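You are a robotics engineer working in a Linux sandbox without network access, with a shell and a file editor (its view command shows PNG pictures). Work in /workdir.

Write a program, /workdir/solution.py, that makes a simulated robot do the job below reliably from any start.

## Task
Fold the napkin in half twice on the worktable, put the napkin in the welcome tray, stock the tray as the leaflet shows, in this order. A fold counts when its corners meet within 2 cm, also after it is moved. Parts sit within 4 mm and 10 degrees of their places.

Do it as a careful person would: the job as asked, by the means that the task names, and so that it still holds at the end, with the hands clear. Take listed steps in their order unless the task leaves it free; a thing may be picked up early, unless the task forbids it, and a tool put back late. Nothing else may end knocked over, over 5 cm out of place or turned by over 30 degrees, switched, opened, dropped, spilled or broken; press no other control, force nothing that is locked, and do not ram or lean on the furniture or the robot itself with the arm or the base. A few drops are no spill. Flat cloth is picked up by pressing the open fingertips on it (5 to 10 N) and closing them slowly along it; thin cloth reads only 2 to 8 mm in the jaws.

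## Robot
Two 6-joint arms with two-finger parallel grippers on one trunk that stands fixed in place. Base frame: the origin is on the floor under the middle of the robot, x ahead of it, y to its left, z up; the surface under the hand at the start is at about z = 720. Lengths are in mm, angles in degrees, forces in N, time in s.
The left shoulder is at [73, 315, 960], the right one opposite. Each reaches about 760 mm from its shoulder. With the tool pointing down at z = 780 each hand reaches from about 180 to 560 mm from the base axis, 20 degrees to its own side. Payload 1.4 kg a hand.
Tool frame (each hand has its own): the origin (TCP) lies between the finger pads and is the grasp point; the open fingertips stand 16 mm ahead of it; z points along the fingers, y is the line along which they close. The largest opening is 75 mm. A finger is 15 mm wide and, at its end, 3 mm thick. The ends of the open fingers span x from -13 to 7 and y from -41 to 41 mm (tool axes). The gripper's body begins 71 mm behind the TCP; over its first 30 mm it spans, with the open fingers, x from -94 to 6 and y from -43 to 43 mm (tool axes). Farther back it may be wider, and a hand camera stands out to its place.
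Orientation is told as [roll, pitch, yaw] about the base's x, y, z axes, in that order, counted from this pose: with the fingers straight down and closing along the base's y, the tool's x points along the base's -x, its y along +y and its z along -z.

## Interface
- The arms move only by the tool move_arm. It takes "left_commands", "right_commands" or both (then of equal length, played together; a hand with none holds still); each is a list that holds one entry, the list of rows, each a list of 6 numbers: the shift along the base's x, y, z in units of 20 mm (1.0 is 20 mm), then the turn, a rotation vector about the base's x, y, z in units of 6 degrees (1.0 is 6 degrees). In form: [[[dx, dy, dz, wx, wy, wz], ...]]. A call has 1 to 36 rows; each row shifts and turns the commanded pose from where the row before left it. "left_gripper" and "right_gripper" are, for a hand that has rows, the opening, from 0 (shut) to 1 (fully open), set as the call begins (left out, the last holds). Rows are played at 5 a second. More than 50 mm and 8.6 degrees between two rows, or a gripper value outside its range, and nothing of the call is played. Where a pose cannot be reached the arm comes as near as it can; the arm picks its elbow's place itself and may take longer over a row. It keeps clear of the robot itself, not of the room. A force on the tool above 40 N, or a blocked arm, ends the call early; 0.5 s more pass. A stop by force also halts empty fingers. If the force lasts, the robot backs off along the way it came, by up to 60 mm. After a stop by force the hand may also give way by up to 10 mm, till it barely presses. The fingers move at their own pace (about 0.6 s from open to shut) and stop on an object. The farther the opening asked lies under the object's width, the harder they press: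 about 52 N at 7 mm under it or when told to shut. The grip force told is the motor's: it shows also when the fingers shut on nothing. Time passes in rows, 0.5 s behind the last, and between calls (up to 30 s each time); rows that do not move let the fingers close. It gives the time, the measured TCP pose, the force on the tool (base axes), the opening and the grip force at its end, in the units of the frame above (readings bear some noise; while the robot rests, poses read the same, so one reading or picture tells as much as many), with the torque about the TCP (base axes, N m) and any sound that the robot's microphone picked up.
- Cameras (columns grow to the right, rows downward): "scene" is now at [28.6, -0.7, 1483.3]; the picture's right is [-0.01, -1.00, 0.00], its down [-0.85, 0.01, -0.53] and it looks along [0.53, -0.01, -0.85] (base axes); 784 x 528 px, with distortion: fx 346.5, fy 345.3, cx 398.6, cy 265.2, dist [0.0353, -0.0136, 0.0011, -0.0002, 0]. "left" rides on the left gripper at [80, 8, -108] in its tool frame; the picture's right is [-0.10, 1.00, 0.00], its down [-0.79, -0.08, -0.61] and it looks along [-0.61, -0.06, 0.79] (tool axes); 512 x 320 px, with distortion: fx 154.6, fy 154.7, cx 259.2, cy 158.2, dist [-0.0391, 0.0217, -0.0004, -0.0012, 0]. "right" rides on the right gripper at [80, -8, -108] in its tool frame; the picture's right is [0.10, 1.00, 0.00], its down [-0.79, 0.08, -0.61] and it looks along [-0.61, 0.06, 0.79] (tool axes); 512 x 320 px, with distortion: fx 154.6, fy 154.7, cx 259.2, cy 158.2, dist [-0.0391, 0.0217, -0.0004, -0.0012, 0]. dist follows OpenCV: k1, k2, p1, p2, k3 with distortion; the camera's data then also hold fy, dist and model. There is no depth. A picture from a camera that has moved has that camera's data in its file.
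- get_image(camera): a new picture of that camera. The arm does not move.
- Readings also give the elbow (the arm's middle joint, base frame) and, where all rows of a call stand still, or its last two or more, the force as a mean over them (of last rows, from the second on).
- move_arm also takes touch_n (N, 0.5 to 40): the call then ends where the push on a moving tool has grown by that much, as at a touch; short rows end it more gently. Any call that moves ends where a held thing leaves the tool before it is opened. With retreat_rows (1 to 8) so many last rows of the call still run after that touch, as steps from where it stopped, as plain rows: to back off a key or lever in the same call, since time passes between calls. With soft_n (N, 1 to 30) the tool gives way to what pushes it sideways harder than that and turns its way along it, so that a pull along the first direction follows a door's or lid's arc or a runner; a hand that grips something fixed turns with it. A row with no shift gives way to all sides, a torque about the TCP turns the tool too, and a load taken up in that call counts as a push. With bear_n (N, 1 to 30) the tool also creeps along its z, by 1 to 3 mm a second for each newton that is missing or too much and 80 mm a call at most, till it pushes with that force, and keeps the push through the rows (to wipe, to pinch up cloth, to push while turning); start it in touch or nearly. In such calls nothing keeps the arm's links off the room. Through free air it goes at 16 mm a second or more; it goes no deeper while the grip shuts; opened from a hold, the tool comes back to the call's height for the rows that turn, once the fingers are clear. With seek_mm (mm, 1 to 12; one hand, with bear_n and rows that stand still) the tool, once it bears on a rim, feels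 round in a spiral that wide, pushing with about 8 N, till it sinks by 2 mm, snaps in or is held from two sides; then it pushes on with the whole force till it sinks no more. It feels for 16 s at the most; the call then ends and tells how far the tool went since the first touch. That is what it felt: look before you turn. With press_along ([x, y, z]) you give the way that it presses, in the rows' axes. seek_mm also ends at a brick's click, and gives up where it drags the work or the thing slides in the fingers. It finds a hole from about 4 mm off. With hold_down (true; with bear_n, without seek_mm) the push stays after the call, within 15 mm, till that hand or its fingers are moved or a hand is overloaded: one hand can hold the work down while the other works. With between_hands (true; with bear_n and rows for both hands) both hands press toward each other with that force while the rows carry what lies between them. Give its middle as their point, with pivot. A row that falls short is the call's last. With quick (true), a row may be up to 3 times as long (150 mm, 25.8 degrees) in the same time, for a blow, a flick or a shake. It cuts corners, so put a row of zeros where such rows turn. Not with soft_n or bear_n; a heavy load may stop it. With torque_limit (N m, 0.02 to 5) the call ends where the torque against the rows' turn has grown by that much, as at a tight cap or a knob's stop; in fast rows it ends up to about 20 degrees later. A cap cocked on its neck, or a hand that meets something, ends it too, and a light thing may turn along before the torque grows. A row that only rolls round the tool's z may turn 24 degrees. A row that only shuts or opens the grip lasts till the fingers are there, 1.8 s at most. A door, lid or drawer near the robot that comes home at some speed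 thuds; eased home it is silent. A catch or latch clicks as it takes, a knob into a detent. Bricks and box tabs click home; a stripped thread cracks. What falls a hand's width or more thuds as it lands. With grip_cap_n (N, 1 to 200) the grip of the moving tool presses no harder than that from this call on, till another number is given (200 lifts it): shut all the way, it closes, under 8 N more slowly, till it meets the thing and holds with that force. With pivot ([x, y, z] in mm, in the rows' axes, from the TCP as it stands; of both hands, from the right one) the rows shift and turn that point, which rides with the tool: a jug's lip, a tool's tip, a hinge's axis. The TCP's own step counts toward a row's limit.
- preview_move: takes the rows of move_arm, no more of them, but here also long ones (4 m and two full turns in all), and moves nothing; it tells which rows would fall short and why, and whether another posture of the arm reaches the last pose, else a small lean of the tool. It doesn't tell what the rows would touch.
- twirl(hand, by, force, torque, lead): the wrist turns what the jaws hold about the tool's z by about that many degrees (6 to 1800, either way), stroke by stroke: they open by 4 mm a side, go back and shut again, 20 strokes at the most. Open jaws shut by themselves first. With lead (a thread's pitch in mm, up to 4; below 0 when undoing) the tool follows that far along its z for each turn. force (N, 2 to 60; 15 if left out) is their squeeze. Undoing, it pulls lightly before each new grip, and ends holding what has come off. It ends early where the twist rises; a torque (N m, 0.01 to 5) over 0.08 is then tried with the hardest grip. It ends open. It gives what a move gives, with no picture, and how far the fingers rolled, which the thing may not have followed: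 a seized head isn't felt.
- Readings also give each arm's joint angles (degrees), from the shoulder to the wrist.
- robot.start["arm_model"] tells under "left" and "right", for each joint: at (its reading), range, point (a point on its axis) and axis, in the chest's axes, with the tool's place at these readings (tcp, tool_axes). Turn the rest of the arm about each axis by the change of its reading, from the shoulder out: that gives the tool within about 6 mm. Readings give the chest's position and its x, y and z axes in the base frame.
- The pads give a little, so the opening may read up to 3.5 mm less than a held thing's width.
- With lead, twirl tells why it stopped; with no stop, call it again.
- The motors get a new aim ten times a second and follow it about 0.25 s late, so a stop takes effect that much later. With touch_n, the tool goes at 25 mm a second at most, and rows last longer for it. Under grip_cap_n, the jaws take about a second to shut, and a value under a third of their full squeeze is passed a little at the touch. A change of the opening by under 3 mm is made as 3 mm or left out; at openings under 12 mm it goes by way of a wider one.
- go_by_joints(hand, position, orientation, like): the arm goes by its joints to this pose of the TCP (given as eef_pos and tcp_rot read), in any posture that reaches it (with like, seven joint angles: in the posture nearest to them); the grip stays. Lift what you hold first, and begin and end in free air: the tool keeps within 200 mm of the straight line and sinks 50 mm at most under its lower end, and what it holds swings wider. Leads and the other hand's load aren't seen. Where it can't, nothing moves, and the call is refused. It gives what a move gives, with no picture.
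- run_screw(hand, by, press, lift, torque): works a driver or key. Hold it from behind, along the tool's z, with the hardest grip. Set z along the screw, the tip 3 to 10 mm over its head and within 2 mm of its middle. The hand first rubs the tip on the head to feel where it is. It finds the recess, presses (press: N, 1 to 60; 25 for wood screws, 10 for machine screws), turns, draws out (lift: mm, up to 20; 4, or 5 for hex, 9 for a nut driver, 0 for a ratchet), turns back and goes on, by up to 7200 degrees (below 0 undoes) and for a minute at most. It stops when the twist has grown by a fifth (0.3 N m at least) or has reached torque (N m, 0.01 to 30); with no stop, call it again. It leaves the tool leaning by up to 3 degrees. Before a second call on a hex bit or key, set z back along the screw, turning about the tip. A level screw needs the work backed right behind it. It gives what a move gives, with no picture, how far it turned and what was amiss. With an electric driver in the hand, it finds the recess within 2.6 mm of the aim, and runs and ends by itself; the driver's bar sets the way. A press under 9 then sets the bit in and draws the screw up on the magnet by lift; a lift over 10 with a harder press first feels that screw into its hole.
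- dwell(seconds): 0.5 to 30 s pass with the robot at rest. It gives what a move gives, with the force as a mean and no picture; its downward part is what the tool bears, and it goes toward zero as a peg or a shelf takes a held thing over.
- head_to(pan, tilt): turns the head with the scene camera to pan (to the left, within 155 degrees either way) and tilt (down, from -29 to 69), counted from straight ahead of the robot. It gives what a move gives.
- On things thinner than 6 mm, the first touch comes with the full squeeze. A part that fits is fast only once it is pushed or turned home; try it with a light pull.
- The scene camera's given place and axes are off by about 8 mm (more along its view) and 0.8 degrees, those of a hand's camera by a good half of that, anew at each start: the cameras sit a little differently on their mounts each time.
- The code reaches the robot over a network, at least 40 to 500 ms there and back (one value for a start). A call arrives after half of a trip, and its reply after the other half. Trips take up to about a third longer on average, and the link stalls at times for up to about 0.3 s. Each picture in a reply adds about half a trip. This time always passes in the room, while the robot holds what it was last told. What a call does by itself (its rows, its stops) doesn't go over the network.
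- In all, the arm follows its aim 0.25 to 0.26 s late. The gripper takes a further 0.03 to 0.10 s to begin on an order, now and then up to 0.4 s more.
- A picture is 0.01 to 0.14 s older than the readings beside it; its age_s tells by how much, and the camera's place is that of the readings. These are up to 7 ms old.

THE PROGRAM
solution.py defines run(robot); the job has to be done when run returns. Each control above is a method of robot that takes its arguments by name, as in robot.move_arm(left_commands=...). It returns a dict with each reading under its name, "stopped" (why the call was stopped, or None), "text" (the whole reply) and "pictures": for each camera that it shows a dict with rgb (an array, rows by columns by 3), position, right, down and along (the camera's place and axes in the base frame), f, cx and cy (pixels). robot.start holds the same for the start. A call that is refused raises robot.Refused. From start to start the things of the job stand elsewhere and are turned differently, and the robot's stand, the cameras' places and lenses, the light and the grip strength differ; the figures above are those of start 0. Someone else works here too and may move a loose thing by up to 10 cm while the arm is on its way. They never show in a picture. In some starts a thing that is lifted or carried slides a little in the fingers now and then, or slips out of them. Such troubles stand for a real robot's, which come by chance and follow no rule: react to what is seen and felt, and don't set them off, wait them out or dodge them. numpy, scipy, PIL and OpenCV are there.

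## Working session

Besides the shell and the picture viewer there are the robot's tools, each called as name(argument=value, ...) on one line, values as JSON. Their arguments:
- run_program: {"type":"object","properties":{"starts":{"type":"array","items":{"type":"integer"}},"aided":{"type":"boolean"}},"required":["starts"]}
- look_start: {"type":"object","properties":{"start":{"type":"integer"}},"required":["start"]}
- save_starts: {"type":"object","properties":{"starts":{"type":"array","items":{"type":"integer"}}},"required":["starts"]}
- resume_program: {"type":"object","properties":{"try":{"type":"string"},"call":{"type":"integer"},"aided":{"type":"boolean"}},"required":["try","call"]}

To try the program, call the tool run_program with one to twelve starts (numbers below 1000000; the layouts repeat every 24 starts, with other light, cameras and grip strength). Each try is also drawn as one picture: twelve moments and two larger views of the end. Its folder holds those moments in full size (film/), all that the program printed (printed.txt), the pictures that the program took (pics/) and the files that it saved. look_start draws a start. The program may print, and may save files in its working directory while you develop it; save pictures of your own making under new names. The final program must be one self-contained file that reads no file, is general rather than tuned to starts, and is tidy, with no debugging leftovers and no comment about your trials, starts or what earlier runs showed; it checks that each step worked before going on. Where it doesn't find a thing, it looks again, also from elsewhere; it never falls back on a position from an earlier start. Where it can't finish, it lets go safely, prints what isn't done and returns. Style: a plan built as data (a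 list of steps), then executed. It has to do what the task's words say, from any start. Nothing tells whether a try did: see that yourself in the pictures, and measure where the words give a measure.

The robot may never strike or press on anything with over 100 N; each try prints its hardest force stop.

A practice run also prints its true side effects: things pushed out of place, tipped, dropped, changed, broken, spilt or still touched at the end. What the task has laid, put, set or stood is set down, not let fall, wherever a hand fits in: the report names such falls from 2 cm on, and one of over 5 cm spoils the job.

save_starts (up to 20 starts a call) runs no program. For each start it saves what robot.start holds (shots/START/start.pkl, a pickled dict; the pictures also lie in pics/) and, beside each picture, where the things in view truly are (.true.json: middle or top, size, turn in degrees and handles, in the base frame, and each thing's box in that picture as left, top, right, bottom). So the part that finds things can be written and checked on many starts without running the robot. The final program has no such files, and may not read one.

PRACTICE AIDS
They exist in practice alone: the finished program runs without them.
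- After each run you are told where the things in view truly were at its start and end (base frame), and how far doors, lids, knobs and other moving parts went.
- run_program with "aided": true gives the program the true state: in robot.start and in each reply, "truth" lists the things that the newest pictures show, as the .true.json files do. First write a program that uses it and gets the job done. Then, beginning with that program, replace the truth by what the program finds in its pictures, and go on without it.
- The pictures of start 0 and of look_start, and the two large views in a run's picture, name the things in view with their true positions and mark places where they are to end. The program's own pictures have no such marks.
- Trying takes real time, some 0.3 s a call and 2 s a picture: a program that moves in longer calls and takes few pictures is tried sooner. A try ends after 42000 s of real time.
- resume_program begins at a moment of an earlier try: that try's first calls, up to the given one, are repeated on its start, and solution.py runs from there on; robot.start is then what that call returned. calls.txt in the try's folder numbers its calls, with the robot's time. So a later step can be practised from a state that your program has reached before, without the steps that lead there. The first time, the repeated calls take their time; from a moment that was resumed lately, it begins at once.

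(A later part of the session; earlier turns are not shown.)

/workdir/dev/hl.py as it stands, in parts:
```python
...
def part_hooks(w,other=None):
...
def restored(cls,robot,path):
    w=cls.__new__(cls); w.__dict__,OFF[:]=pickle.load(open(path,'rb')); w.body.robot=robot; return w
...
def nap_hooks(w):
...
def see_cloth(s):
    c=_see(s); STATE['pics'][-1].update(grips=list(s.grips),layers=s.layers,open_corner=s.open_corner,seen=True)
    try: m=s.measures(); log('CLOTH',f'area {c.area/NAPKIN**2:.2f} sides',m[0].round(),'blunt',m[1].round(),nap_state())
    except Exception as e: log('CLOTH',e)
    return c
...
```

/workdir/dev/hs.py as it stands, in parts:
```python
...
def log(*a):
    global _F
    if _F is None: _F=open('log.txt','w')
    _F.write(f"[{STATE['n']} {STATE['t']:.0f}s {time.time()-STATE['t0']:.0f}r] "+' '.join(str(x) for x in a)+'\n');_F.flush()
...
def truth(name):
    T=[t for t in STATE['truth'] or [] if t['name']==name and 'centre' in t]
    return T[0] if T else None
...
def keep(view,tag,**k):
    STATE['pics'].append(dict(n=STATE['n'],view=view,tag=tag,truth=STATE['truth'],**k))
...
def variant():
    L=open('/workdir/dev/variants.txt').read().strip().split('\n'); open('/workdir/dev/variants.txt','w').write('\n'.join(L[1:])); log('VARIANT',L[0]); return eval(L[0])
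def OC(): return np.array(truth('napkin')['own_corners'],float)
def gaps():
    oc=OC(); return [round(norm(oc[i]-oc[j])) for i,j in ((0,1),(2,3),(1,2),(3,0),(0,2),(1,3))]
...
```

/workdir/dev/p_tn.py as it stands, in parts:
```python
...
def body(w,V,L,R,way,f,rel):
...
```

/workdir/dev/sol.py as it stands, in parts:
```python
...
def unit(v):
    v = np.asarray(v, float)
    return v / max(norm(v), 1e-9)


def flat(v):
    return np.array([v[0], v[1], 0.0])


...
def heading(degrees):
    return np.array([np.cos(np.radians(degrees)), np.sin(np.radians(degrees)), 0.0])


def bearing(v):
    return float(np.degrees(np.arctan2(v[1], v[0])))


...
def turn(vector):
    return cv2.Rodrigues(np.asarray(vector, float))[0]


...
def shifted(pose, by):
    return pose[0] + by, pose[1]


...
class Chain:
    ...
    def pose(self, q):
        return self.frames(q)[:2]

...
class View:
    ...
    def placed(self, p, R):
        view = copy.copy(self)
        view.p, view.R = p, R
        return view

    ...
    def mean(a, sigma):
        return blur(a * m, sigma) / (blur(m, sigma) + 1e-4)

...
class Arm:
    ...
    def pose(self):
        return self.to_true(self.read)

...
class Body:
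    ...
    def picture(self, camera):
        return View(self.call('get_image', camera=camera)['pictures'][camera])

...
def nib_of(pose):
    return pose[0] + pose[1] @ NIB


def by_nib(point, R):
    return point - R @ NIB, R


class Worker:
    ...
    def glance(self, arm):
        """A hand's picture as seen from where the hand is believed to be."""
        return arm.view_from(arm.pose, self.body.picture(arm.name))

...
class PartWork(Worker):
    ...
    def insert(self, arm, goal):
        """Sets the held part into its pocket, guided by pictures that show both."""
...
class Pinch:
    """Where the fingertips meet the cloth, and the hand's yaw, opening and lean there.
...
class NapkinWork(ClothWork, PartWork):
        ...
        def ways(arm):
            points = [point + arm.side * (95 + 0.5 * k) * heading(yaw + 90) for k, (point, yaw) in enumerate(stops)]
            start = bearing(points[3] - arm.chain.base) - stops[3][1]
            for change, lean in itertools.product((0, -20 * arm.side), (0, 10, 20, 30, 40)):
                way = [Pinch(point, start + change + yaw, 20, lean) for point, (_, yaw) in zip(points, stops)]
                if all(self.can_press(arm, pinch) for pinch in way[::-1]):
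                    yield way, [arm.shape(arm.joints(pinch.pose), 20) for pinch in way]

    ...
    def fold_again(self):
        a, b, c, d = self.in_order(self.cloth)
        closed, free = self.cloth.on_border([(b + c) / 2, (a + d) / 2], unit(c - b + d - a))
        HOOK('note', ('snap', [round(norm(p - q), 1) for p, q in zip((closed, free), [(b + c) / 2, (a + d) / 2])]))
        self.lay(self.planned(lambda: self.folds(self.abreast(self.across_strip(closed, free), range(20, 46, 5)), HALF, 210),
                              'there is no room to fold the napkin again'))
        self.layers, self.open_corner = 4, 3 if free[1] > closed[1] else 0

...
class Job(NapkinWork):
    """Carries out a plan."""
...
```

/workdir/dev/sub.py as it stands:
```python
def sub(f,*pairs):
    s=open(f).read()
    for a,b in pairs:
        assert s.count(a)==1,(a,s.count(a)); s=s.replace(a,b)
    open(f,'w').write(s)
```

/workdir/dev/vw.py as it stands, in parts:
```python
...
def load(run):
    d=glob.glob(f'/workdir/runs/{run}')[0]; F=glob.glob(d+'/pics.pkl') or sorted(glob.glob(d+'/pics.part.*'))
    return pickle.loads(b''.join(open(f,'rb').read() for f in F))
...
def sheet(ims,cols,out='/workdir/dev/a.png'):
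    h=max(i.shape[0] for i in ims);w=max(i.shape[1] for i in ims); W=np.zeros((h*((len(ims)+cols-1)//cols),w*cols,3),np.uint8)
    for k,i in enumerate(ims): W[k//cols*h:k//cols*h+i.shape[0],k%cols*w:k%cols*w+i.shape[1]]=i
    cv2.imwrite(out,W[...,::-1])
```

```bash
cd /workdir/dev
cat > f2.py <<'E'
from hl import *
def order(w):
    C=OC(); s=np.sign(C[:,1].mean()-truth('napkin')['centre'][1]); return s
def fold2(w,o,shift=0,cshift=0,press=20,opening=72,inset=16,roll=0,fx=0,squeeze=60,copen=44,cpress=10,short=False,then=None):
    w.body.picture('scene'); C0=OC(); s=order(w); hem=w.left if s>0 else w.right
    def across_strip(closed,free):
        across=unit(free-closed)
        return [Pinch(closed+14*across,bearing(across),copen,press=cpress,exact=True,squeeze=squeeze),Pinch(free-inset*across,bearing(across),opening,press=press,exact=True,squeeze=squeeze)]
    w.across_strip=across_strip
    ob=w.off_border
    w.off_border=lambda arm,p: ob(arm,p)-(shift if arm is hem else cshift)*np.sign(heading(p.yaw+90)[0])
    mv=w.body.move
    def move(ways,**k):
        if k.get('push') and hem in ways and w.layers==2:
            k['push']=dict(k['push']); k['push'][hem]=k['push'][hem]+fx*X
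            p=ways[hem][-1]; ways=dict(ways); ways[hem]=[by_nib(nib_of(p),turn(np.radians(-roll)*Y)@p[1])]
        return mv(ways,**k)
    w.body.move=move
    other=nap_hooks(w)
    class Done(BaseException): pass
    def hook(tag,*a):
        other(tag,*a)
        if tag in('pressed','shut','lifted','hang') and w.layers==2:
            keep(w.body.picture('scene').placed(w.head.p,w.head.R),'stage',stage=tag); C=OC()
            if tag=='pressed': STATE['p0']=nib_of(hem.pose)
            if tag=='hang': log('RES hang',(C[o,2]-nib_of(hem.pose)[2]).astype(int),hem.opening)
            else: log('RES',tag,(C-C0)[o,0].astype(int),(s*(C-C0)[o,1]).astype(int),hem.opening,w.other(hem).opening,'hand',(nib_of(hem.pose)-STATE['p0']).round(),'roll',round(np.degrees(hem.pose[1][2,1])*s,1))
            if tag in('shut','lifted'): keep(w.glance(hem),'hstage',stage=tag)
    part_hooks(w,hook)
    Job.fold_again(w); w.body.picture('scene'); C=OC()
    log('RES end',max(gaps()),(C[o,0]-C[:,0].mean()).astype(int),(s*(C[o,1]-C[:,1].mean())).astype(int),(C[o,2]-720).astype(int))
    if then: w.see_cloth(); globals()[then](w)
STATES={960:(171,[0,3,2,1]),962:(182,[2,1,0,3]),967:(197,[0,3,2,1]),976:(187,[3,0,1,2]),974:(271,[0,3,2,1]),980:(184,[3,0,1,2]),972:(178,[1,0,3,2]),969:(189,[3,0,1,2])}
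@guarded
def run(robot):
    st,k=variant(); n,o=STATES[st]
    w=restored(Job,robot,f'/workdir/runs/095_start{st}/fold2_{n}.pkl')
    fold2(w,o,**k)
E
cat > ../solution.py <<'E'
import sys; sys.path.insert(0,'/workdir/dev')
from f2 import run
E
cat > variants.txt <<'E'
960,dict(shift=-3)
960,dict(fx=-4)
960,dict(roll=2)
960,dict()
E
sed -n 1,75p hs.py | cut -c1-200; grep SAVED ../runs/095_start960/log.txt; python -c "import f2"
```

```text
"""dev harness: logging wrappers round the built module"""
import sys,pickle,time,os,traceback
sys.path.insert(0,'/workdir/dev')
import sol
from sol import *
np.set_printoptions(precision=1,suppress=True,linewidth=200)
_F=None; STATE=dict(n=0,t=0,truth=None,t0=time.time(),pics=[])
def log(*a):
    global _F
    if _F is None: _F=open('log.txt','w')
    _F.write(f"[{STATE['n']} {STATE['t']:.0f}s {time.time()-STATE['t0']:.0f}r] "+' '.join(str(x) for x in a)+'\n');_F.flush()
_call=Body.call
def call(self,control,**k):
    r=_call(self,control,**k); STATE['n']+=1; self.last=r if 'left_eef_pos' in r else getattr(self,'last',None); STATE['t']=r.get('time_s',STATE['t'])
    if r.get('truth') is not None: STATE['truth']=r['truth']
    if control!='preview_move':
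      for l in r['text'].split('\n'):
        if any(w in l for w in('reach','sound','touch','left the','slip','heard')): log('   !',l[:160])
    if r['stopped']: log('   stopped',r['stopped'])
    return r
Body.call=call
def truth(name):
    T=[t for t in STATE['truth'] or [] if t['name']==name and 'centre' in t]
    return T[0] if T else None
def ypl(R):
    a=Rotation.from_matrix(R@DOWN.T).as_euler('xyz',degrees=True); return np.array([a[2],-a[1],a[0]])
def keep(view,tag,**k):
    STATE['pics'].append(dict(n=STATE['n'],view=view,tag=tag,truth=STATE['truth'],**k))
_look=Body.look
def look(self,arm,*a,**k):
    v=_look(self,arm,*a,**k); fit,w,g,sp=self.last_fit
    log(f'  look {arm.name} fit {fit:.2f} innov',w.p-g.p,np.degrees(turn_of(w.R@g.R.T)),'resid',w.p-v.p,'at',arm.pose[0],ypl(arm.pose[1]),'mount',arm.mount,f'{arm.tip_match:.2f}')
    keep(v,arm.name,pose=arm.pose,read=arm.read,opening=arm.opening,fit=fit,raw=w)
    return v
Body.look=look
def dump(): pickle.dump(STATE['pics'],open('pics.pkl','wb'))
def guarded(f):
    def run(robot):
        if 'arm_model' not in robot.start:
            pass
        try: f(robot)
        except Exception: log(traceback.format_exc()); print('EXC',traceback.format_exc()[-300:])
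        finally: dump()
    return run

def setup(robot):
    """aided dev start: park, level, map in the true frame"""
    b=Body(robot)
    b.play({a:a.along_joints(a.joints(park(a))) for a in b.arms}); b.call('head_to',pan=0,tilt=58)
    head,mid=level_on_table(b.picture('scene'))
    off=flat(mid-[t for t in STATE['truth'] if t['name']=='worktable'][0]['top'][:2]); log('map off',off)
    head=head.moved(-off); M=TableMap(mid-off[:2])
    t=truth('welcome tray'); d=(M.points-t['centre'])@turn(np.radians(t['yaw'])*Z)
    cov=(abs(d[...,0])<140)&(abs(d[...,1])<200); M.add(head,cov)
    return b,head,M,cov
def park(a): return np.array([150,a.side*555,1000.]),tool(a.side*70,10)
def startno(): return int(os.getcwd().split('start')[-1])

def tsolids():
    if STATE.get('sid') is not STATE['all']: STATE['sid']=STATE['all']; STATE['sol']=_tsolids()
    return STATE['sol']
def _tsolids():
    out=[]
    for t in STATE['all']:
        if 'centre' in t and 'size' in t and t['name']!='napkin':
            R=turn(np.radians(t['yaw'])*Z); h=np.array(t['size'])/2; c=np.array(t['centre'])
            if t.get('tilt',0)>45: h=np.array([h[2],h[2],h[0]]) if 'flask' not in t['name'] else np.array([45,45,20])
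            if t['name']=='welcome tray': out+=Tray(c,t['yaw']).solids(); continue
            if 'leaflet' in t['name']: out.append(Solid(c+[50,0,0],R,h-[0,50,0])); continue
            out.append(Solid(c,R,h))
    return out
def aided(cls,robot):
    class W(cls):
        def things(s): return tsolids()
    globals()['W']=W; W.__qualname__='W'; W.__module__='hs'
[122 278s 1019r] SAVED fold1_122 after call 122
[171 379s 1413r] SAVED fold2_171 after call 171
```

resume_program(try="095_start960", call=171, aided=true)

```text
start 960: the program ran to its end; ended at 379 s after 1 calls; force stops 0; side effects: none; picture: runs/096_start960/film.png
truly, at the start (base frame, mm): napkin middle [457.0, 40.0, 742.0], its own corners [[462.0, 38.0, 720.0], [503.0, -40.0, 725.0], [401.0, 6.0, 721.0], [464.0, 132.0, 721.0]], 20% lying open; worktable top [660.0, -5.0, 720.0], turned -90.0 degrees; welcome tray top [536.0, -276.0, 726.0], turned 166.0 degrees; welcome tray middle [521.0, -337.0, 734.0], turned 166.0 degrees; schnapps flask middle [333.0, 363.0, 790.0], turned -149.0 degrees; cranberry jam jar middle [661.0, 262.0, 740.0], turned -86.0 degrees; apricot jam jar middle [267.0, 301.0, 740.0], turned 87.0 degrees; little honey jar middle [602.0, 360.0, 753.0], turned -122.0 degrees; pewter cup middle [539.0, 404.0, 751.0], turned 52.0 degrees; pewter cup middle [424.0, 365.0, 751.0], turned -92.0 degrees; souvenir cow bell middle [422.0, 285.0, 757.0], turned -92.0 degrees; wooden heart middle [410.0, 481.0, 730.0], turned 179.0 degrees; pantry board middle [463.0, 324.0, 724.0], turned -92.0 degrees
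truly, at the end (base frame, mm): napkin middle [435.0, 38.0, 722.0], its own corners [[280.0, 94.0, 723.0], [574.0, 117.0, 722.0], [576.0, 119.0, 721.0], [280.0, 92.0, 721.0]], 50% lying open; worktable top [660.0, -5.0, 720.0], turned -90.0 degrees; welcome tray top [536.0, -276.0, 726.0], turned 166.0 degrees; welcome tray middle [521.0, -337.0, 734.0], turned 166.0 degrees; schnapps flask middle [333.0, 363.0, 790.0], turned -149.0 degrees; cranberry jam jar middle [661.0, 262.0, 740.0], turned -86.0 degrees; apricot jam jar middle [267.0, 301.0, 740.0], turned 87.0 degrees; little honey jar middle [602.0, 360.0, 753.0], turned -122.0 degrees; pewter cup middle [539.0, 404.0, 751.0], turned 52.0 degrees; pewter cup middle [424.0, 365.0, 751.0], turned -92.0 degrees; souvenir cow bell middle [422.0, 285.0, 757.0], turned -92.0 degrees; wooden heart middle [410.0, 481.0, 730.0], turned 179.0 degrees
EXC 0]; [p for p in STATE['pics'] if p['tag']=='scene'][-1].update(pinches=list(a[0].values())); log('PLAN',w.handlings,[(x.name[0],p.point.round(),round(p.yaw),p.lean) for x,p in a[0].items()])
                     ~~~~~~~~~~~~~~~~~~~~~~~~~~~~~~~~~~~~~~~~~~~~~~~^^^^
IndexError: list index out of range
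```

resume_program(try="095_start960", call=171, aided=true)

```text
start 960: the program ran to its end; ended at 379 s after 1 calls; force stops 0; side effects: none; picture: runs/097_start960/film.png
truly, at the start (base frame, mm): napkin middle [457.0, 40.0, 742.0], its own corners [[462.0, 38.0, 720.0], [503.0, -40.0, 725.0], [401.0, 6.0, 721.0], [464.0, 132.0, 721.0]], 20% lying open; worktable top [660.0, -5.0, 720.0], turned -90.0 degrees; welcome tray top [536.0, -276.0, 726.0], turned 166.0 degrees; welcome tray middle [521.0, -337.0, 734.0], turned 166.0 degrees; schnapps flask middle [333.0, 363.0, 790.0], turned -149.0 degrees; cranberry jam jar middle [661.0, 262.0, 740.0], turned -86.0 degrees; apricot jam jar middle [267.0, 301.0, 740.0], turned 87.0 degrees; little honey jar middle [602.0, 360.0, 753.0], turned -122.0 degrees; pewter cup middle [539.0, 404.0, 751.0], turned 52.0 degrees; pewter cup middle [424.0, 365.0, 751.0], turned -92.0 degrees; souvenir cow bell middle [422.0, 285.0, 757.0], turned -92.0 degrees; wooden heart middle [410.0, 481.0, 730.0], turned 179.0 degrees; pantry board middle [463.0, 324.0, 724.0], turned -92.0 degrees
truly, at the end (base frame, mm): napkin middle [435.0, 38.0, 722.0], its own corners [[280.0, 94.0, 723.0], [574.0, 117.0, 722.0], [576.0, 119.0, 721.0], [280.0, 92.0, 721.0]], 50% lying open; worktable top [660.0, -5.0, 720.0], turned -90.0 degrees; welcome tray top [536.0, -276.0, 726.0], turned 166.0 degrees; welcome tray middle [521.0, -337.0, 734.0], turned 166.0 degrees; schnapps flask middle [333.0, 363.0, 790.0], turned -149.0 degrees; cranberry jam jar middle [661.0, 262.0, 740.0], turned -86.0 degrees; apricot jam jar middle [267.0, 301.0, 740.0], turned 87.0 degrees; little honey jar middle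 [602.0, 360.0, 753.0], turned -122.0 degrees; pewter cup middle [539.0, 404.0, 751.0], turned 52.0 degrees; pewter cup middle [424.0, 365.0, 751.0], turned -92.0 degrees; souvenir cow bell middle [422.0, 285.0, 757.0], turned -92.0 degrees; wooden heart middle [410.0, 481.0, 730.0], turned 179.0 degrees
EXC 0]; [p for p in STATE['pics'] if p['tag']=='scene'][-1].update(pinches=list(a[0].values())); log('PLAN',w.handlings,[(x.name[0],p.point.round(),round(p.yaw),p.lean) for x,p in a[0].items()])
                     ~~~~~~~~~~~~~~~~~~~~~~~~~~~~~~~~~~~~~~~~~~~~~~~^^^^
IndexError: list index out of range
```

resume_program(try="095_start960", call=171, aided=true)

```text
start 960: the program ran to its end; ended at 379 s after 1 calls; force stops 0; side effects: none; picture: runs/098_start960/film.png
truly, at the start (base frame, mm): napkin middle [457.0, 40.0, 742.0], its own corners [[462.0, 38.0, 720.0], [503.0, -40.0, 725.0], [401.0, 6.0, 721.0], [464.0, 132.0, 721.0]], 20% lying open; worktable top [660.0, -5.0, 720.0], turned -90.0 degrees; welcome tray top [536.0, -276.0, 726.0], turned 166.0 degrees; welcome tray middle [521.0, -337.0, 734.0], turned 166.0 degrees; schnapps flask middle [333.0, 363.0, 790.0], turned -149.0 degrees; cranberry jam jar middle [661.0, 262.0, 740.0], turned -86.0 degrees; apricot jam jar middle [267.0, 301.0, 740.0], turned 87.0 degrees; little honey jar middle [602.0, 360.0, 753.0], turned -122.0 degrees; pewter cup middle [539.0, 404.0, 751.0], turned 52.0 degrees; pewter cup middle [424.0, 365.0, 751.0], turned -92.0 degrees; souvenir cow bell middle [422.0, 285.0, 757.0], turned -92.0 degrees; wooden heart middle [410.0, 481.0, 730.0], turned 179.0 degrees; pantry board middle [463.0, 324.0, 724.0], turned -92.0 degrees
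truly, at the end (base frame, mm): napkin middle [435.0, 38.0, 722.0], its own corners [[280.0, 94.0, 723.0], [574.0, 117.0, 722.0], [576.0, 119.0, 721.0], [280.0, 92.0, 721.0]], 50% lying open; worktable top [660.0, -5.0, 720.0], turned -90.0 degrees; welcome tray top [536.0, -276.0, 726.0], turned 166.0 degrees; welcome tray middle [521.0, -337.0, 734.0], turned 166.0 degrees; schnapps flask middle [333.0, 363.0, 790.0], turned -149.0 degrees; cranberry jam jar middle [661.0, 262.0, 740.0], turned -86.0 degrees; apricot jam jar middle [267.0, 301.0, 740.0], turned 87.0 degrees; little honey jar middle [602.0, 360.0, 753.0], turned -122.0 degrees; pewter cup middle [539.0, 404.0, 751.0], turned 52.0 degrees; pewter cup middle [424.0, 365.0, 751.0], turned -92.0 degrees; souvenir cow bell middle [422.0, 285.0, 757.0], turned -92.0 degrees; wooden heart middle [410.0, 481.0, 730.0], turned 179.0 degrees
EXC 0]; [p for p in STATE['pics'] if p['tag']=='scene'][-1].update(pinches=list(a[0].values())); log('PLAN',w.handlings,[(x.name[0],p.point.round(),round(p.yaw),p.lean) for x,p in a[0].items()])
                     ~~~~~~~~~~~~~~~~~~~~~~~~~~~~~~~~~~~~~~~~~~~~~~~^^^^
IndexError: list index out of range
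```

```bash
cd /workdir/dev; cat > rl.sh <<'E'
#!/bin/bash
for d in $(ls -d /workdir/runs/*_start* | sort | tail -$1); do echo "== $(basename $d)"; grep -E "VARIANT|RES|MISS press|Trace|Error|stopped" $d/log.txt | sed -E 's/^\[[0-9]+ [0-9]+s ([0-9]+)r\]/\1/; s/ +/ /g; s/amp [0-9.]+ //' | cut -c1-150; done
E
chmod +x rl.sh; ./rl.sh 3
```

```text
== 096_start960
730 VARIANT 960,dict(shift=-3)
731 Traceback (most recent call last):
IndexError: list index out of range
== 097_start960
0 VARIANT 960,dict(fx=-4)
1 Traceback (most recent call last):
IndexError: list index out of range
== 098_start960
0 VARIANT 960,dict(roll=2)
1 Traceback (most recent call last):
IndexError: list index out of range
```

```bash
cd /workdir/dev; sed -i "s/    w.body.picture('scene'); C0=OC()/    keep(w.overview(),'scene'); C0=OC()/" f2.py; cat > variants.txt <<'E'
960,dict(shift=-3)
960,dict(fx=-4)
960,dict(roll=2)
960,dict()
E
```

```text
(no output)
```

resume_program(try="095_start960", call=171, aided=true)

```text
start 960: the program ran to its end; ended at 435 s after 36 calls; force stops 0; side effects: none; picture: runs/099_start960/film.png
truly, at the start (base frame, mm): napkin middle [457.0, 40.0, 742.0], its own corners [[462.0, 38.0, 720.0], [503.0, -40.0, 725.0], [401.0, 6.0, 721.0], [464.0, 132.0, 721.0]], 20% lying open; worktable top [660.0, -5.0, 720.0], turned -90.0 degrees; welcome tray top [536.0, -276.0, 726.0], turned 166.0 degrees; welcome tray middle [521.0, -337.0, 734.0], turned 166.0 degrees; schnapps flask middle [333.0, 363.0, 790.0], turned -149.0 degrees; cranberry jam jar middle [661.0, 262.0, 740.0], turned -86.0 degrees; apricot jam jar middle [267.0, 301.0, 740.0], turned 87.0 degrees; little honey jar middle [602.0, 360.0, 753.0], turned -122.0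 degrees; pewter cup middle [539.0, 404.0, 751.0], turned 52.0 degrees; pewter cup middle [424.0, 365.0, 751.0], turned -92.0 degrees; souvenir cow bell middle [422.0, 285.0, 757.0], turned -92.0 degrees; wooden heart middle [410.0, 481.0, 730.0], turned 179.0 degrees; pantry board middle [463.0, 324.0, 724.0], turned -92.0 degrees
truly, at the end (base frame, mm): napkin middle [415.0, 12.0, 723.0], its own corners [[355.0, 89.0, 726.0], [364.0, 91.0, 724.0], [363.0, 93.0, 728.0], [341.0, 79.0, 721.0]], 27% lying open; worktable top [660.0, -5.0, 720.0], turned -90.0 degrees; welcome tray top [536.0, -276.0, 726.0], turned 166.0 degrees; welcome tray middle [521.0, -337.0, 734.0], turned 166.0 degrees; schnapps flask middle [333.0, 363.0, 790.0], turned -149.0 degrees; cranberry jam jar middle [661.0, 262.0, 740.0], turned -86.0 degrees; apricot jam jar middle [267.0, 301.0, 740.0], turned 87.0 degrees; pewter cup middle [424.0, 365.0, 751.0], turned -92.0 degrees; souvenir cow bell middle [422.0, 285.0, 757.0], turned -92.0 degrees; wooden heart middle [410.0, 481.0, 730.0], turned 179.0 degrees; pantry board middle [463.0, 324.0, 724.0], turned -92.0 degrees; welcome tray leaflet middle [821.0, -29.0, 853.0], turned -92.0 degrees
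```

resume_program(try="095_start960", call=171, aided=true)

```text
start 960: the program ran to its end; ended at 442 s after 42 calls; force stops 0; side effects: none; picture: runs/100_start960/film.png
truly, at the start (base frame, mm): napkin middle [457.0, 40.0, 742.0], its own corners [[462.0, 38.0, 720.0], [503.0, -40.0, 725.0], [401.0, 6.0, 721.0], [464.0, 132.0, 721.0]], 20% lying open; worktable top [660.0, -5.0, 720.0], turned -90.0 degrees; welcome tray top [536.0, -276.0, 726.0], turned 166.0 degrees; welcome tray middle [521.0, -337.0, 734.0], turned 166.0 degrees; schnapps flask middle [333.0, 363.0, 790.0], turned -149.0 degrees; cranberry jam jar middle [661.0, 262.0, 740.0], turned -86.0 degrees; apricot jam jar middle [267.0, 301.0, 740.0], turned 87.0 degrees; little honey jar middle [602.0, 360.0, 753.0], turned -122.0 degrees; pewter cup middle [539.0, 404.0, 751.0], turned 52.0 degrees; pewter cup middle [424.0, 365.0, 751.0], turned -92.0 degrees; souvenir cow bell middle [422.0, 285.0, 757.0], turned -92.0 degrees; wooden heart middle [410.0, 481.0, 730.0], turned 179.0 degrees; pantry board middle [463.0, 324.0, 724.0], turned -92.0 degrees
truly, at the end (base frame, mm): napkin middle [419.0, 14.0, 724.0], its own corners [[357.0, 91.0, 724.0], [385.0, 103.0, 725.0], [370.0, 97.0, 729.0], [332.0, 67.0, 721.0]], 29% lying open; worktable top [660.0, -5.0, 720.0], turned -90.0 degrees; welcome tray top [536.0, -276.0, 726.0], turned 166.0 degrees; welcome tray middle [521.0, -337.0, 734.0], turned 166.0 degrees; schnapps flask middle [333.0, 363.0, 790.0], turned -149.0 degrees; cranberry jam jar middle [661.0, 262.0, 740.0], turned -86.0 degrees; apricot jam jar middle [267.0, 301.0, 740.0], turned 87.0 degrees; pewter cup middle [424.0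, 365.0, 751.0], turned -92.0 degrees; souvenir cow bell middle [422.0, 285.0, 757.0], turned -92.0 degrees; wooden heart middle [410.0, 481.0, 730.0], turned 179.0 degrees; pantry board middle [463.0, 324.0, 724.0], turned -92.0 degrees; welcome tray leaflet middle [821.0, -29.0, 853.0], turned -92.0 degrees
```

resume_program(try="095_start960", call=171, aided=true)

```text
start 960: the program ran to its end; ended at 436 s after 37 calls; force stops 0; side effects: none; picture: runs/101_start960/film.png
truly, at the start (base frame, mm): napkin middle [457.0, 40.0, 742.0], its own corners [[462.0, 38.0, 720.0], [503.0, -40.0, 725.0], [401.0, 6.0, 721.0], [464.0, 132.0, 721.0]], 20% lying open; worktable top [660.0, -5.0, 720.0], turned -90.0 degrees; welcome tray top [536.0, -276.0, 726.0], turned 166.0 degrees; welcome tray middle [521.0, -337.0, 734.0], turned 166.0 degrees; schnapps flask middle [333.0, 363.0, 790.0], turned -149.0 degrees; cranberry jam jar middle [661.0, 262.0, 740.0], turned -86.0 degrees; apricot jam jar middle [267.0, 301.0, 740.0], turned 87.0 degrees; little honey jar middle [602.0, 360.0, 753.0], turned -122.0 degrees; pewter cup middle [539.0, 404.0, 751.0], turned 52.0 degrees; pewter cup middle [424.0, 365.0, 751.0], turned -92.0 degrees; souvenir cow bell middle [422.0, 285.0, 757.0], turned -92.0 degrees; wooden heart middle [410.0, 481.0, 730.0], turned 179.0 degrees; pantry board middle [463.0, 324.0, 724.0], turned -92.0 degrees
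truly, at the end (base frame, mm): napkin middle [418.0, 12.0, 724.0], its own corners [[364.0, 95.0, 727.0], [362.0, 87.0, 722.0], [359.0, 90.0, 725.0], [370.0, 92.0, 723.0]], 25% lying open; worktable top [660.0, -5.0, 720.0], turned -90.0 degrees; welcome tray top [536.0, -276.0, 726.0], turned 166.0 degrees; welcome tray middle [521.0, -337.0, 734.0], turned 166.0 degrees; schnapps flask middle [333.0, 363.0, 790.0], turned -149.0 degrees; cranberry jam jar middle [661.0, 262.0, 740.0], turned -86.0 degrees; apricot jam jar middle [267.0, 301.0, 740.0], turned 87.0 degrees; pewter cup middle [424.0, 365.0, 751.0], turned -92.0 degrees; souvenir cow bell middle [422.0, 285.0, 757.0], turned -92.0 degrees; wooden heart middle [410.0, 481.0, 730.0], turned 179.0 degrees; pantry board middle [463.0, 324.0, 724.0], turned -92.0 degrees; welcome tray leaflet middle [821.0, -29.0, 853.0], turned -92.0 degrees
```

```bash
cd /workdir/dev; ./rl.sh 3
```

```text
== 099_start960
0 VARIANT 960,dict(shift=-3)
29 MISS press left op 72 1.2 believed -5.1 along -3.4 z -2.6 roll -1.1
29 MISS press right op 44 -1.9 believed -3.7 along -0.5 z 0.7 roll 0.0
54 MISS press right op 44 1.0 believed -0.4 along -2.0 z 1.5 roll -0.5
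56 RES pressed [ 3 2 -1 -1] [1 1 0 0] 71.8 44.1 hand [0. 0. 0.] roll -1.2
93 RES shut [ 45 33 -25 -26] [23 15 3 3] 3.0 2.3 hand [9. 0. 0.] roll -0.0
107 RES lifted [ 30 19 -51 -52] [13 3 17 17] 3.0 2.3 hand [-4. -4. 30.] roll -0.5
142 RES hang [-113 -136 -111 -116] 3.0
191 RES end 27 [ 0 -14 7 8] [ 1 -9 5 3] [6 1 8 4]
== 100_start960
0 VARIANT 960,dict(fx=-4)
26 MISS press left op 72 0.9 believed -7.6 along -5.3 z -7.5 roll -1.7
26 MISS press right op 44 -2.5 believed -3.7 along 0.1 z 1.1 roll 0.4
53 MISS press right op 44 1.5 believed 0.9 along -2.3 z 1.2 roll 0.1
85 MISS press right op 44 1.6 believed 0.8 along -2.0 z 0.7 roll 0.5
87 RES pressed [2 1 0 0] [0 0 0 0] 71.8 44.1 hand [0. 0. 0.] roll -1.7
141 RES shut [ 35 29 -41 -41] [16 10 14 15] 7.6 2.3 hand [-0. -2. 0.] roll -1.9
159 RES lifted [ 43 29 -54 -52] [25 15 16 16] 2.7 2.3 hand [11. -7. 36.] roll 0.6
211 RES hang [-115 -142 -109 -100] 2.7
269 RES end 64 [ -4 -29 9 24] [ 1 -22 7 13] [4 1 9 5]
== 101_start960
0 VARIANT 960,dict(roll=2)
28 MISS press left op 72 -1.2 believed -6.9 along -5.7 z -3.1 roll -0.7
28 MISS press right op 44 -3.5 believed -4.7 along 0.4 z 1.2 roll 0.0
59 MISS press right op 44 1.4 believed 0.7 along -0.7 z 1.4 roll -0.2
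61 RES pressed [ 2 1 -1 -1] [1 0 0 0] 71.8 43.7 hand [0. 0. 0.] roll -0.8
110 RES shut [ 47 37 -36 -35] [25 19 9 9] 3.4 4.2 hand [ 2. -1. 0.] roll -0.3
125 RES lifted [ 54 44 -38 -38] [28 21 9 8] 3.4 3.8 hand [ 9. -5. 30.] roll 0.0
151 RES hang [-100 -97 -113 -113] 3.0
189 RES end 11 [ 0 6 -4 -1] [ 4 1 -1 -4] [7 3 5 2]
```

```bash
cd /workdir/dev; python - <<'E'
from sub import sub
sub('f2.py',("short=False,then=None):","seq=0,steps=(),slow=0,then=None):"),
("    other=nap_hooks(w)\n","""    other=nap_hooks(w); gr=w.body.grip
    def note(tag):
        w.body.picture(hem.name if 0 else 'scene'); C=OC(); log('RES',tag,(C-C0)[o,0].astype(int),(s*(C-C0)[o,1]).astype(int),hem.opening,w.other(hem).opening,'hand',(nib_of(hem.pose)-STATE['p0']).round())
    def grip(op,**k):
        if len(op)==2 and max(op.values())==0 and w.layers==2:
            if seq: a=w.other(hem) if seq>0 else hem; gr({a:0},rows=int(2+a.opening/8),grip_cap_n=60); note('first'); keep(w.glance(hem),'hstage',stage='first')
            for st in steps: gr({a:op[a] if seq and a is not hem else a.opening-st for a in op},rows=1,grip_cap_n=60)
            if steps: note('steps')
            if slow: gr(op,rows=12,grip_cap_n=slow); note('slow')
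        return gr(op,**k)
    w.body.grip=grip
"""))
E
cat > variants.txt <<'E'
960,dict(seq=1)
960,dict(slow=7.5)
960,dict(press=27)
E
```

```text
(no output)
```

resume_program(try="095_start960", call=171, aided=true)

```text
start 960: the program ran to its end; ended at 450 s after 49 calls; force stops 0; side effects: none; picture: runs/102_start960/film.png
truly, at the start (base frame, mm): napkin middle [457.0, 40.0, 742.0], its own corners [[462.0, 38.0, 720.0], [503.0, -40.0, 725.0], [401.0, 6.0, 721.0], [464.0, 132.0, 721.0]], 20% lying open; worktable top [660.0, -5.0, 720.0], turned -90.0 degrees; welcome tray top [536.0, -276.0, 726.0], turned 166.0 degrees; welcome tray middle [521.0, -337.0, 734.0], turned 166.0 degrees; schnapps flask middle [333.0, 363.0, 790.0], turned -149.0 degrees; cranberry jam jar middle [661.0, 262.0, 740.0], turned -86.0 degrees; apricot jam jar middle [267.0, 301.0, 740.0], turned 87.0 degrees; little honey jar middle [602.0, 360.0, 753.0], turned -122.0 degrees; pewter cup middle [539.0, 404.0, 751.0], turned 52.0 degrees; pewter cup middle [424.0, 365.0, 751.0], turned -92.0 degrees; souvenir cow bell middle [422.0, 285.0, 757.0], turned -92.0 degrees; wooden heart middle [410.0, 481.0, 730.0], turned 179.0 degrees; pantry board middle [463.0, 324.0, 724.0], turned -92.0 degrees
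truly, at the end (base frame, mm): napkin middle [417.0, 8.0, 724.0], its own corners [[356.0, 87.0, 729.0], [360.0, 85.0, 724.0], [359.0, 87.0, 727.0], [347.0, 70.0, 721.0]], 26% lying open; worktable top [660.0, -5.0, 720.0], turned -90.0 degrees; welcome tray top [536.0, -276.0, 726.0], turned 166.0 degrees; welcome tray middle [521.0, -337.0, 734.0], turned 166.0 degrees; schnapps flask middle [333.0, 363.0, 790.0], turned -149.0 degrees; cranberry jam jar middle [661.0, 262.0, 740.0], turned -86.0 degrees; apricot jam jar middle [267.0, 301.0, 740.0], turned 87.0 degrees; pewter cup middle [424.0, 365.0, 751.0], turned -92.0 degrees; souvenir cow bell middle [422.0, 285.0, 757.0], turned -92.0 degrees; wooden heart middle [410.0, 481.0, 730.0], turned 179.0 degrees; pantry board middle [463.0, 324.0, 724.0], turned -92.0 degrees; welcome tray leaflet middle [821.0, -29.0, 853.0], turned -92.0 degrees
```

resume_program(try="095_start960", call=171, aided=true)

```text
start 960: the program ran to its end; ended at 441 s after 40 calls; force stops 0; side effects: none; picture: runs/103_start960/film.png
truly, at the start (base frame, mm): napkin middle [457.0, 40.0, 742.0], its own corners [[462.0, 38.0, 720.0], [503.0, -40.0, 725.0], [401.0, 6.0, 721.0], [464.0, 132.0, 721.0]], 20% lying open; worktable top [660.0, -5.0, 720.0], turned -90.0 degrees; welcome tray top [536.0, -276.0, 726.0], turned 166.0 degrees; welcome tray middle [521.0, -337.0, 734.0], turned 166.0 degrees; schnapps flask middle [333.0, 363.0, 790.0], turned -149.0 degrees; cranberry jam jar middle [661.0, 262.0, 740.0], turned -86.0 degrees; apricot jam jar middle [267.0, 301.0, 740.0], turned 87.0 degrees; little honey jar middle [602.0, 360.0, 753.0], turned -122.0 degrees; pewter cup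 middle [539.0, 404.0, 751.0], turned 52.0 degrees; pewter cup middle [424.0, 365.0, 751.0], turned -92.0 degrees; souvenir cow bell middle [422.0, 285.0, 757.0], turned -92.0 degrees; wooden heart middle [410.0, 481.0, 730.0], turned 179.0 degrees; pantry board middle [463.0, 324.0, 724.0], turned -92.0 degrees
truly, at the end (base frame, mm): napkin middle [418.0, 9.0, 724.0], its own corners [[361.0, 92.0, 729.0], [367.0, 90.0, 724.0], [364.0, 90.0, 727.0], [346.0, 73.0, 722.0]], 27% lying open; worktable top [660.0, -5.0, 720.0], turned -90.0 degrees; welcome tray top [536.0, -276.0, 726.0], turned 166.0 degrees; welcome tray middle [521.0, -337.0, 734.0], turned 166.0 degrees; schnapps flask middle [333.0, 363.0, 790.0], turned -149.0 degrees; cranberry jam jar middle [661.0, 262.0, 740.0], turned -86.0 degrees; apricot jam jar middle [267.0, 301.0, 740.0], turned 87.0 degrees; pewter cup middle [424.0, 365.0, 751.0], turned -92.0 degrees; souvenir cow bell middle [422.0, 285.0, 757.0], turned -92.0 degrees; wooden heart middle [410.0, 481.0, 730.0], turned 179.0 degrees; pantry board middle [463.0, 324.0, 724.0], turned -92.0 degrees; welcome tray leaflet middle [821.0, -29.0, 853.0], turned -92.0 degrees
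```

resume_program(try="095_start960", call=171, aided=true)

```text
start 960: the program ran to its end; ended at 456 s after 49 calls; force stops 0; side effects: none; picture: runs/104_start960/film.png
truly, at the start (base frame, mm): napkin middle [457.0, 40.0, 742.0], its own corners [[462.0, 38.0, 720.0], [503.0, -40.0, 725.0], [401.0, 6.0, 721.0], [464.0, 132.0, 721.0]], 20% lying open; worktable top [660.0, -5.0, 720.0], turned -90.0 degrees; welcome tray top [536.0, -276.0, 726.0], turned 166.0 degrees; welcome tray middle [521.0, -337.0, 734.0], turned 166.0 degrees; schnapps flask middle [333.0, 363.0, 790.0], turned -149.0 degrees; cranberry jam jar middle [661.0, 262.0, 740.0], turned -86.0 degrees; apricot jam jar middle [267.0, 301.0, 740.0], turned 87.0 degrees; little honey jar middle [602.0, 360.0, 753.0], turned -122.0 degrees; pewter cup middle [539.0, 404.0, 751.0], turned 52.0 degrees; pewter cup middle [424.0, 365.0, 751.0], turned -92.0 degrees; souvenir cow bell middle [422.0, 285.0, 757.0], turned -92.0 degrees; wooden heart middle [410.0, 481.0, 730.0], turned 179.0 degrees; pantry board middle [463.0, 324.0, 724.0], turned -92.0 degrees
truly, at the end (base frame, mm): napkin middle [416.0, 9.0, 724.0], its own corners [[368.0, 96.0, 728.0], [366.0, 91.0, 723.0], [363.0, 93.0, 727.0], [345.0, 71.0, 723.0]], 26% lying open; worktable top [660.0, -5.0, 720.0], turned -90.0 degrees; welcome tray top [536.0, -276.0, 726.0], turned 166.0 degrees; welcome tray middle [521.0, -337.0, 734.0], turned 166.0 degrees; schnapps flask middle [333.0, 363.0, 790.0], turned -149.0 degrees; cranberry jam jar middle [661.0, 262.0, 740.0], turned -86.0 degrees; apricot jam jar middle [267.0, 301.0, 740.0], turned 87.0 degrees; pewter cup middle [424.0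, 365.0, 751.0], turned -92.0 degrees; souvenir cow bell middle [422.0, 285.0, 757.0], turned -92.0 degrees; wooden heart middle [410.0, 481.0, 730.0], turned 179.0 degrees; pantry board middle [463.0, 324.0, 724.0], turned -92.0 degrees; welcome tray leaflet middle [821.0, -29.0, 853.0], turned -92.0 degrees
```

```bash
cd /workdir/dev; ./rl.sh 3 | grep -v "MISS press right"
```

```text
== 102_start960
0 VARIANT 960,dict(seq=1)
33 MISS press left op 72 -1.7 believed -3.1 along -5.1 z -2.8 roll -1.0
57 MISS press left op 72 -1.8 believed -1.1 along -1.6 z -1.4 roll -0.8
77 MISS press left op 72 -0.5 believed -2.7 along -5.5 z -3.2 roll -1.0
79 RES pressed [6 4 1 1] [ 3 2 -1 -1] 71.8 44.1 hand [0. 0. 0.] roll -1.0
96 RES first [8 7 3 3] [-13 -13 -14 -14] 71.8 2.3 hand [-0. 0. -0.]
148 RES shut [ 42 40 -29 -28] [20 18 9 8] 4.2 2.3 hand [ 3. -0. -0.] roll -0.8
165 RES lifted [ 38 37 -37 -36] [21 19 9 9] 3.4 2.3 hand [ 4. -4. 30.] roll 0.1
199 RES hang [-114 -127 -116 -116] 3.4
234 RES end 22 [ 0 -8 3 4] [ 4 -12 4 2] [9 1 7 4]
== 103_start960
0 VARIANT 960,dict(slow=7.5)
29 MISS press left op 72 0.1 believed -5.2 along -4.4 z -3.3 roll -0.8
61 RES pressed [2 1 0 0] [0 0 0 0] 71.8 44.1 hand [0. 0. 0.] roll -0.7
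104 RES slow [ 36 35 -36 -36] [16 15 12 12] 10.6 2.7 hand [ 0. -0. 0.]
135 RES shut [ 36 35 -36 -37] [16 15 12 12] 3.8 2.7 hand [ 0. -0. 0.] roll -0.7
154 RES lifted [ 39 33 -40 -40] [21 17 7 7] 3.0 2.7 hand [ 5. -6. 28.] roll 0.0
184 RES hang [-110 -126 -114 -113] 3.0
231 RES end 27 [ 1 -13 4 7] [ 5 -13 3 3] [9 2 7 4]
== 104_start960
0 VARIANT 960,dict(press=27)
30 MISS press left op 72 -1.4 believed -6.9 along -6.4 z -8.4 roll -1.6
56 MISS press left op 72 -0.9 believed -7.9 along -8.5 z -8.6 roll -2.2
110 RES pressed [4 3 0 0] [1 1 1 1] 71.4 43.7 hand [0. 0. 0.] roll -2.2
154 RES shut [ 44 43 -29 -30] [22 20 11 11] 3.4 2.3 hand [ 6. 1. -0.] roll -1.9
168 RES lifted [ 33 31 -47 -47] [14 12 18 18] 3.4 2.3 hand [ 5. -8. 37.] roll -0.2
193 RES hang [ -99 -120 -114 -115] 3.0
235 RES end 34 [ 7 -15 2 5] [ 8 -16 5 3] [8 3 7 3]
```

```bash
cd /workdir/dev; cat > t155.py <<'E'
from vw import *
ims=[]
for r in sys.argv[1:]:
    P=load(r+'*'); H=[p for p in P if p['tag']=='hstage'][-3:]
    S=[p for p in P if p['tag']=='stripes' and p['opening']>55][-1:]
    for p in (S+H)[-3:]:
        im=cv2.resize(p['view'].rgb[90:240,170:350],None,fx=2.4,fy=2.4,interpolation=cv2.INTER_CUBIC); im=(255*(im/255)**.65).astype('u1'); cv2.putText(im,r+' '+p.get('stage','press'),(3,14),0,.5,(0,255,0),1); ims.append(im)
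sheet(ims,3)
E
python t155.py 102 103 101
```

```text
(no output)
```

View /workdir/dev/a.png

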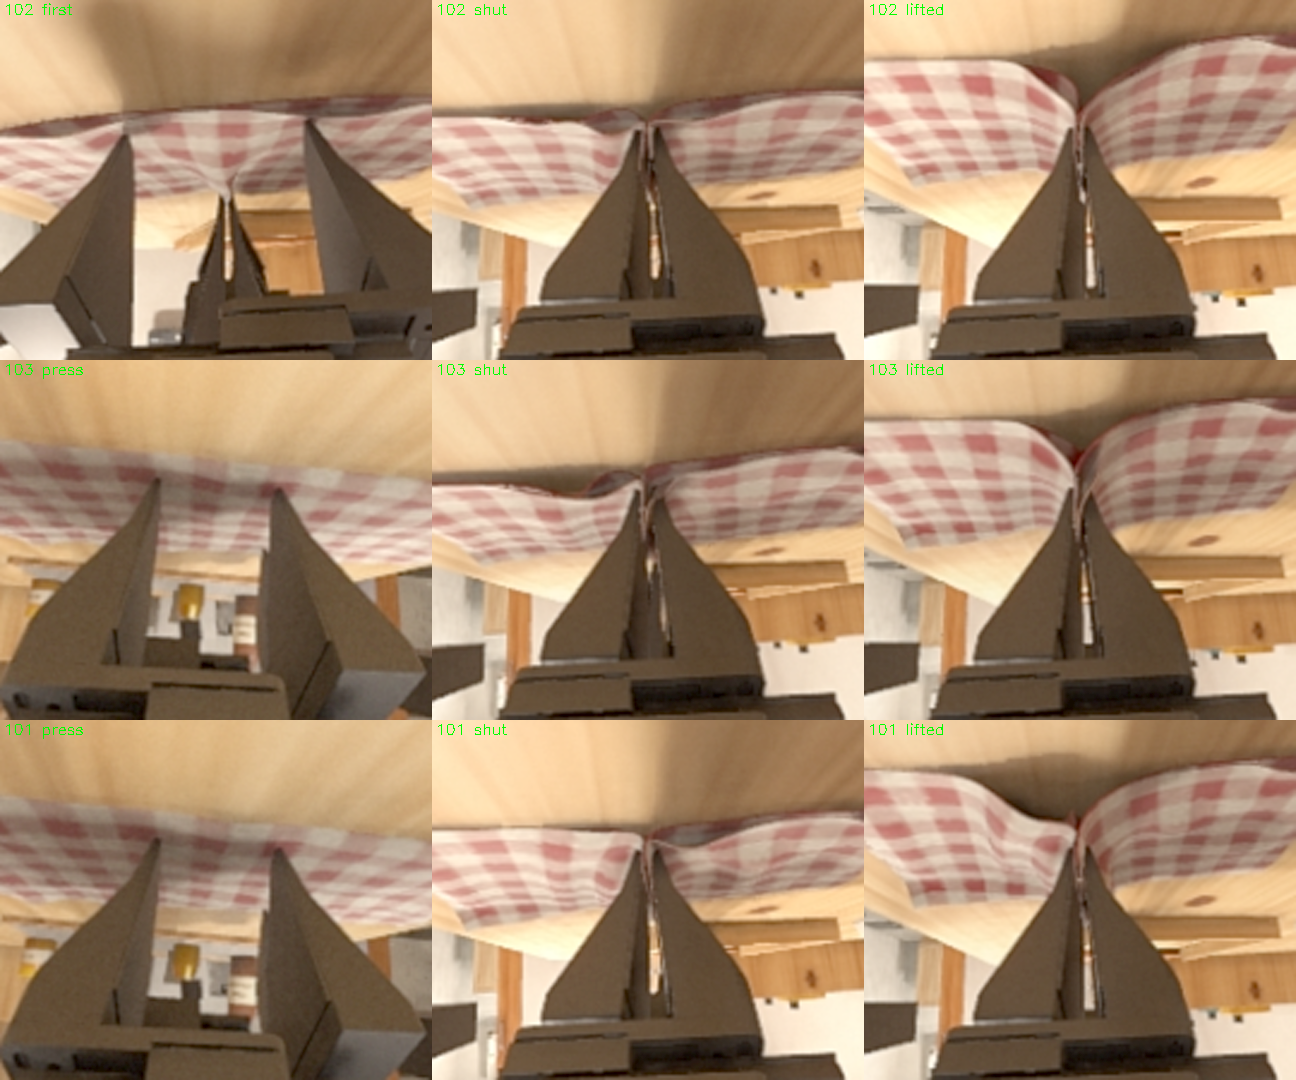

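```bash
cd /workdir/dev
python - <<'E'
from sub import sub
sub('f2.py',("slow=0,then=None):","slow=0,relieve=None,then=None):"),
("            if slow: gr(op,rows=12,grip_cap_n=slow); note('slow')\n","""            if relieve:
                gr({**op,hem:relieve[0]},rows=14 if slow else 7,grip_cap_n=slow or 60); note('part'); keep(w.glance(hem),'hstage',stage='part')
                mv({hem:[shifted(STATE['poses'][hem],relieve[1]*Z)]},pace=4,rest=2); note('eased'); keep(w.glance(hem),'hstage',stage='eased')
            elif slow: gr(op,rows=12,grip_cap_n=slow); note('slow')
"""),
("if tag=='pressed': STATE['p0']=nib_of(hem.pose)","if tag=='pressed': STATE['p0']=nib_of(hem.pose); STATE['poses']=a[0]"))
E
cat > variants.txt <<'E'
960,dict(slow=7.5,relieve=(13,3))
960,dict(seq=1,relieve=(16,3))
E
```

```text
(no output)
```

resume_program(try="095_start960", call=171, aided=true)

```text
start 960: the program ran to its end; ended at 418 s after 22 calls; force stops 0; side effects: none; picture: runs/105_start960/film.png
truly, at the start (base frame, mm): napkin middle [457.0, 40.0, 742.0], its own corners [[462.0, 38.0, 720.0], [503.0, -40.0, 725.0], [401.0, 6.0, 721.0], [464.0, 132.0, 721.0]], 20% lying open; worktable top [660.0, -5.0, 720.0], turned -90.0 degrees; welcome tray top [536.0, -276.0, 726.0], turned 166.0 degrees; welcome tray middle [521.0, -337.0, 734.0], turned 166.0 degrees; schnapps flask middle [333.0, 363.0, 790.0], turned -149.0 degrees; cranberry jam jar middle [661.0, 262.0, 740.0], turned -86.0 degrees; apricot jam jar middle [267.0, 301.0, 740.0], turned 87.0 degrees; little honey jar middle [602.0, 360.0, 753.0], turned -122.0 degrees; pewter cup middle [539.0, 404.0, 751.0], turned 52.0 degrees; pewter cup middle [424.0, 365.0, 751.0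], turned -92.0 degrees; souvenir cow bell middle [422.0, 285.0, 757.0], turned -92.0 degrees; wooden heart middle [410.0, 481.0, 730.0], turned 179.0 degrees; pantry board middle [463.0, 324.0, 724.0], turned -92.0 degrees
truly, at the end (base frame, mm): napkin middle [438.0, 44.0, 723.0], its own corners [[307.0, 110.0, 723.0], [552.0, 130.0, 722.0], [554.0, 132.0, 721.0], [304.0, 106.0, 721.0]], 46% lying open; worktable top [660.0, -5.0, 720.0], turned -90.0 degrees; welcome tray top [536.0, -276.0, 726.0], turned 166.0 degrees; welcome tray middle [521.0, -337.0, 734.0], turned 166.0 degrees; schnapps flask middle [333.0, 363.0, 790.0], turned -149.0 degrees; cranberry jam jar middle [661.0, 262.0, 740.0], turned -86.0 degrees; apricot jam jar middle [267.0, 301.0, 740.0], turned 87.0 degrees; little honey jar middle [602.0, 360.0, 753.0], turned -122.0 degrees; pewter cup middle [539.0, 404.0, 751.0], turned 52.0 degrees; pewter cup middle [424.0, 365.0, 751.0], turned -92.0 degrees; souvenir cow bell middle [422.0, 285.0, 757.0], turned -92.0 degrees; wooden heart middle [410.0, 481.0, 730.0], turned 179.0 degrees; pantry board middle [463.0, 324.0, 724.0], turned -92.0 degrees; welcome tray leaflet middle [821.0, -29.0, 853.0], turned -92.0 degrees
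EXC .items()}, **options)
    ~~~~~~~~~~~^^^^^^^^^^^^^^^^^^^^^^^^^^^^^^^^^^^^^^^^^^^^^^^^^^^^^^^^^^^^^^^^^^^^^^^^^
  File "/workdir/dev/sol.py", line 718, in follow
    raise Trouble(why)
sol.Trouble: stopped in row 4 (left hand): the held thing left the tool; the commanded pose is now the measured one
```

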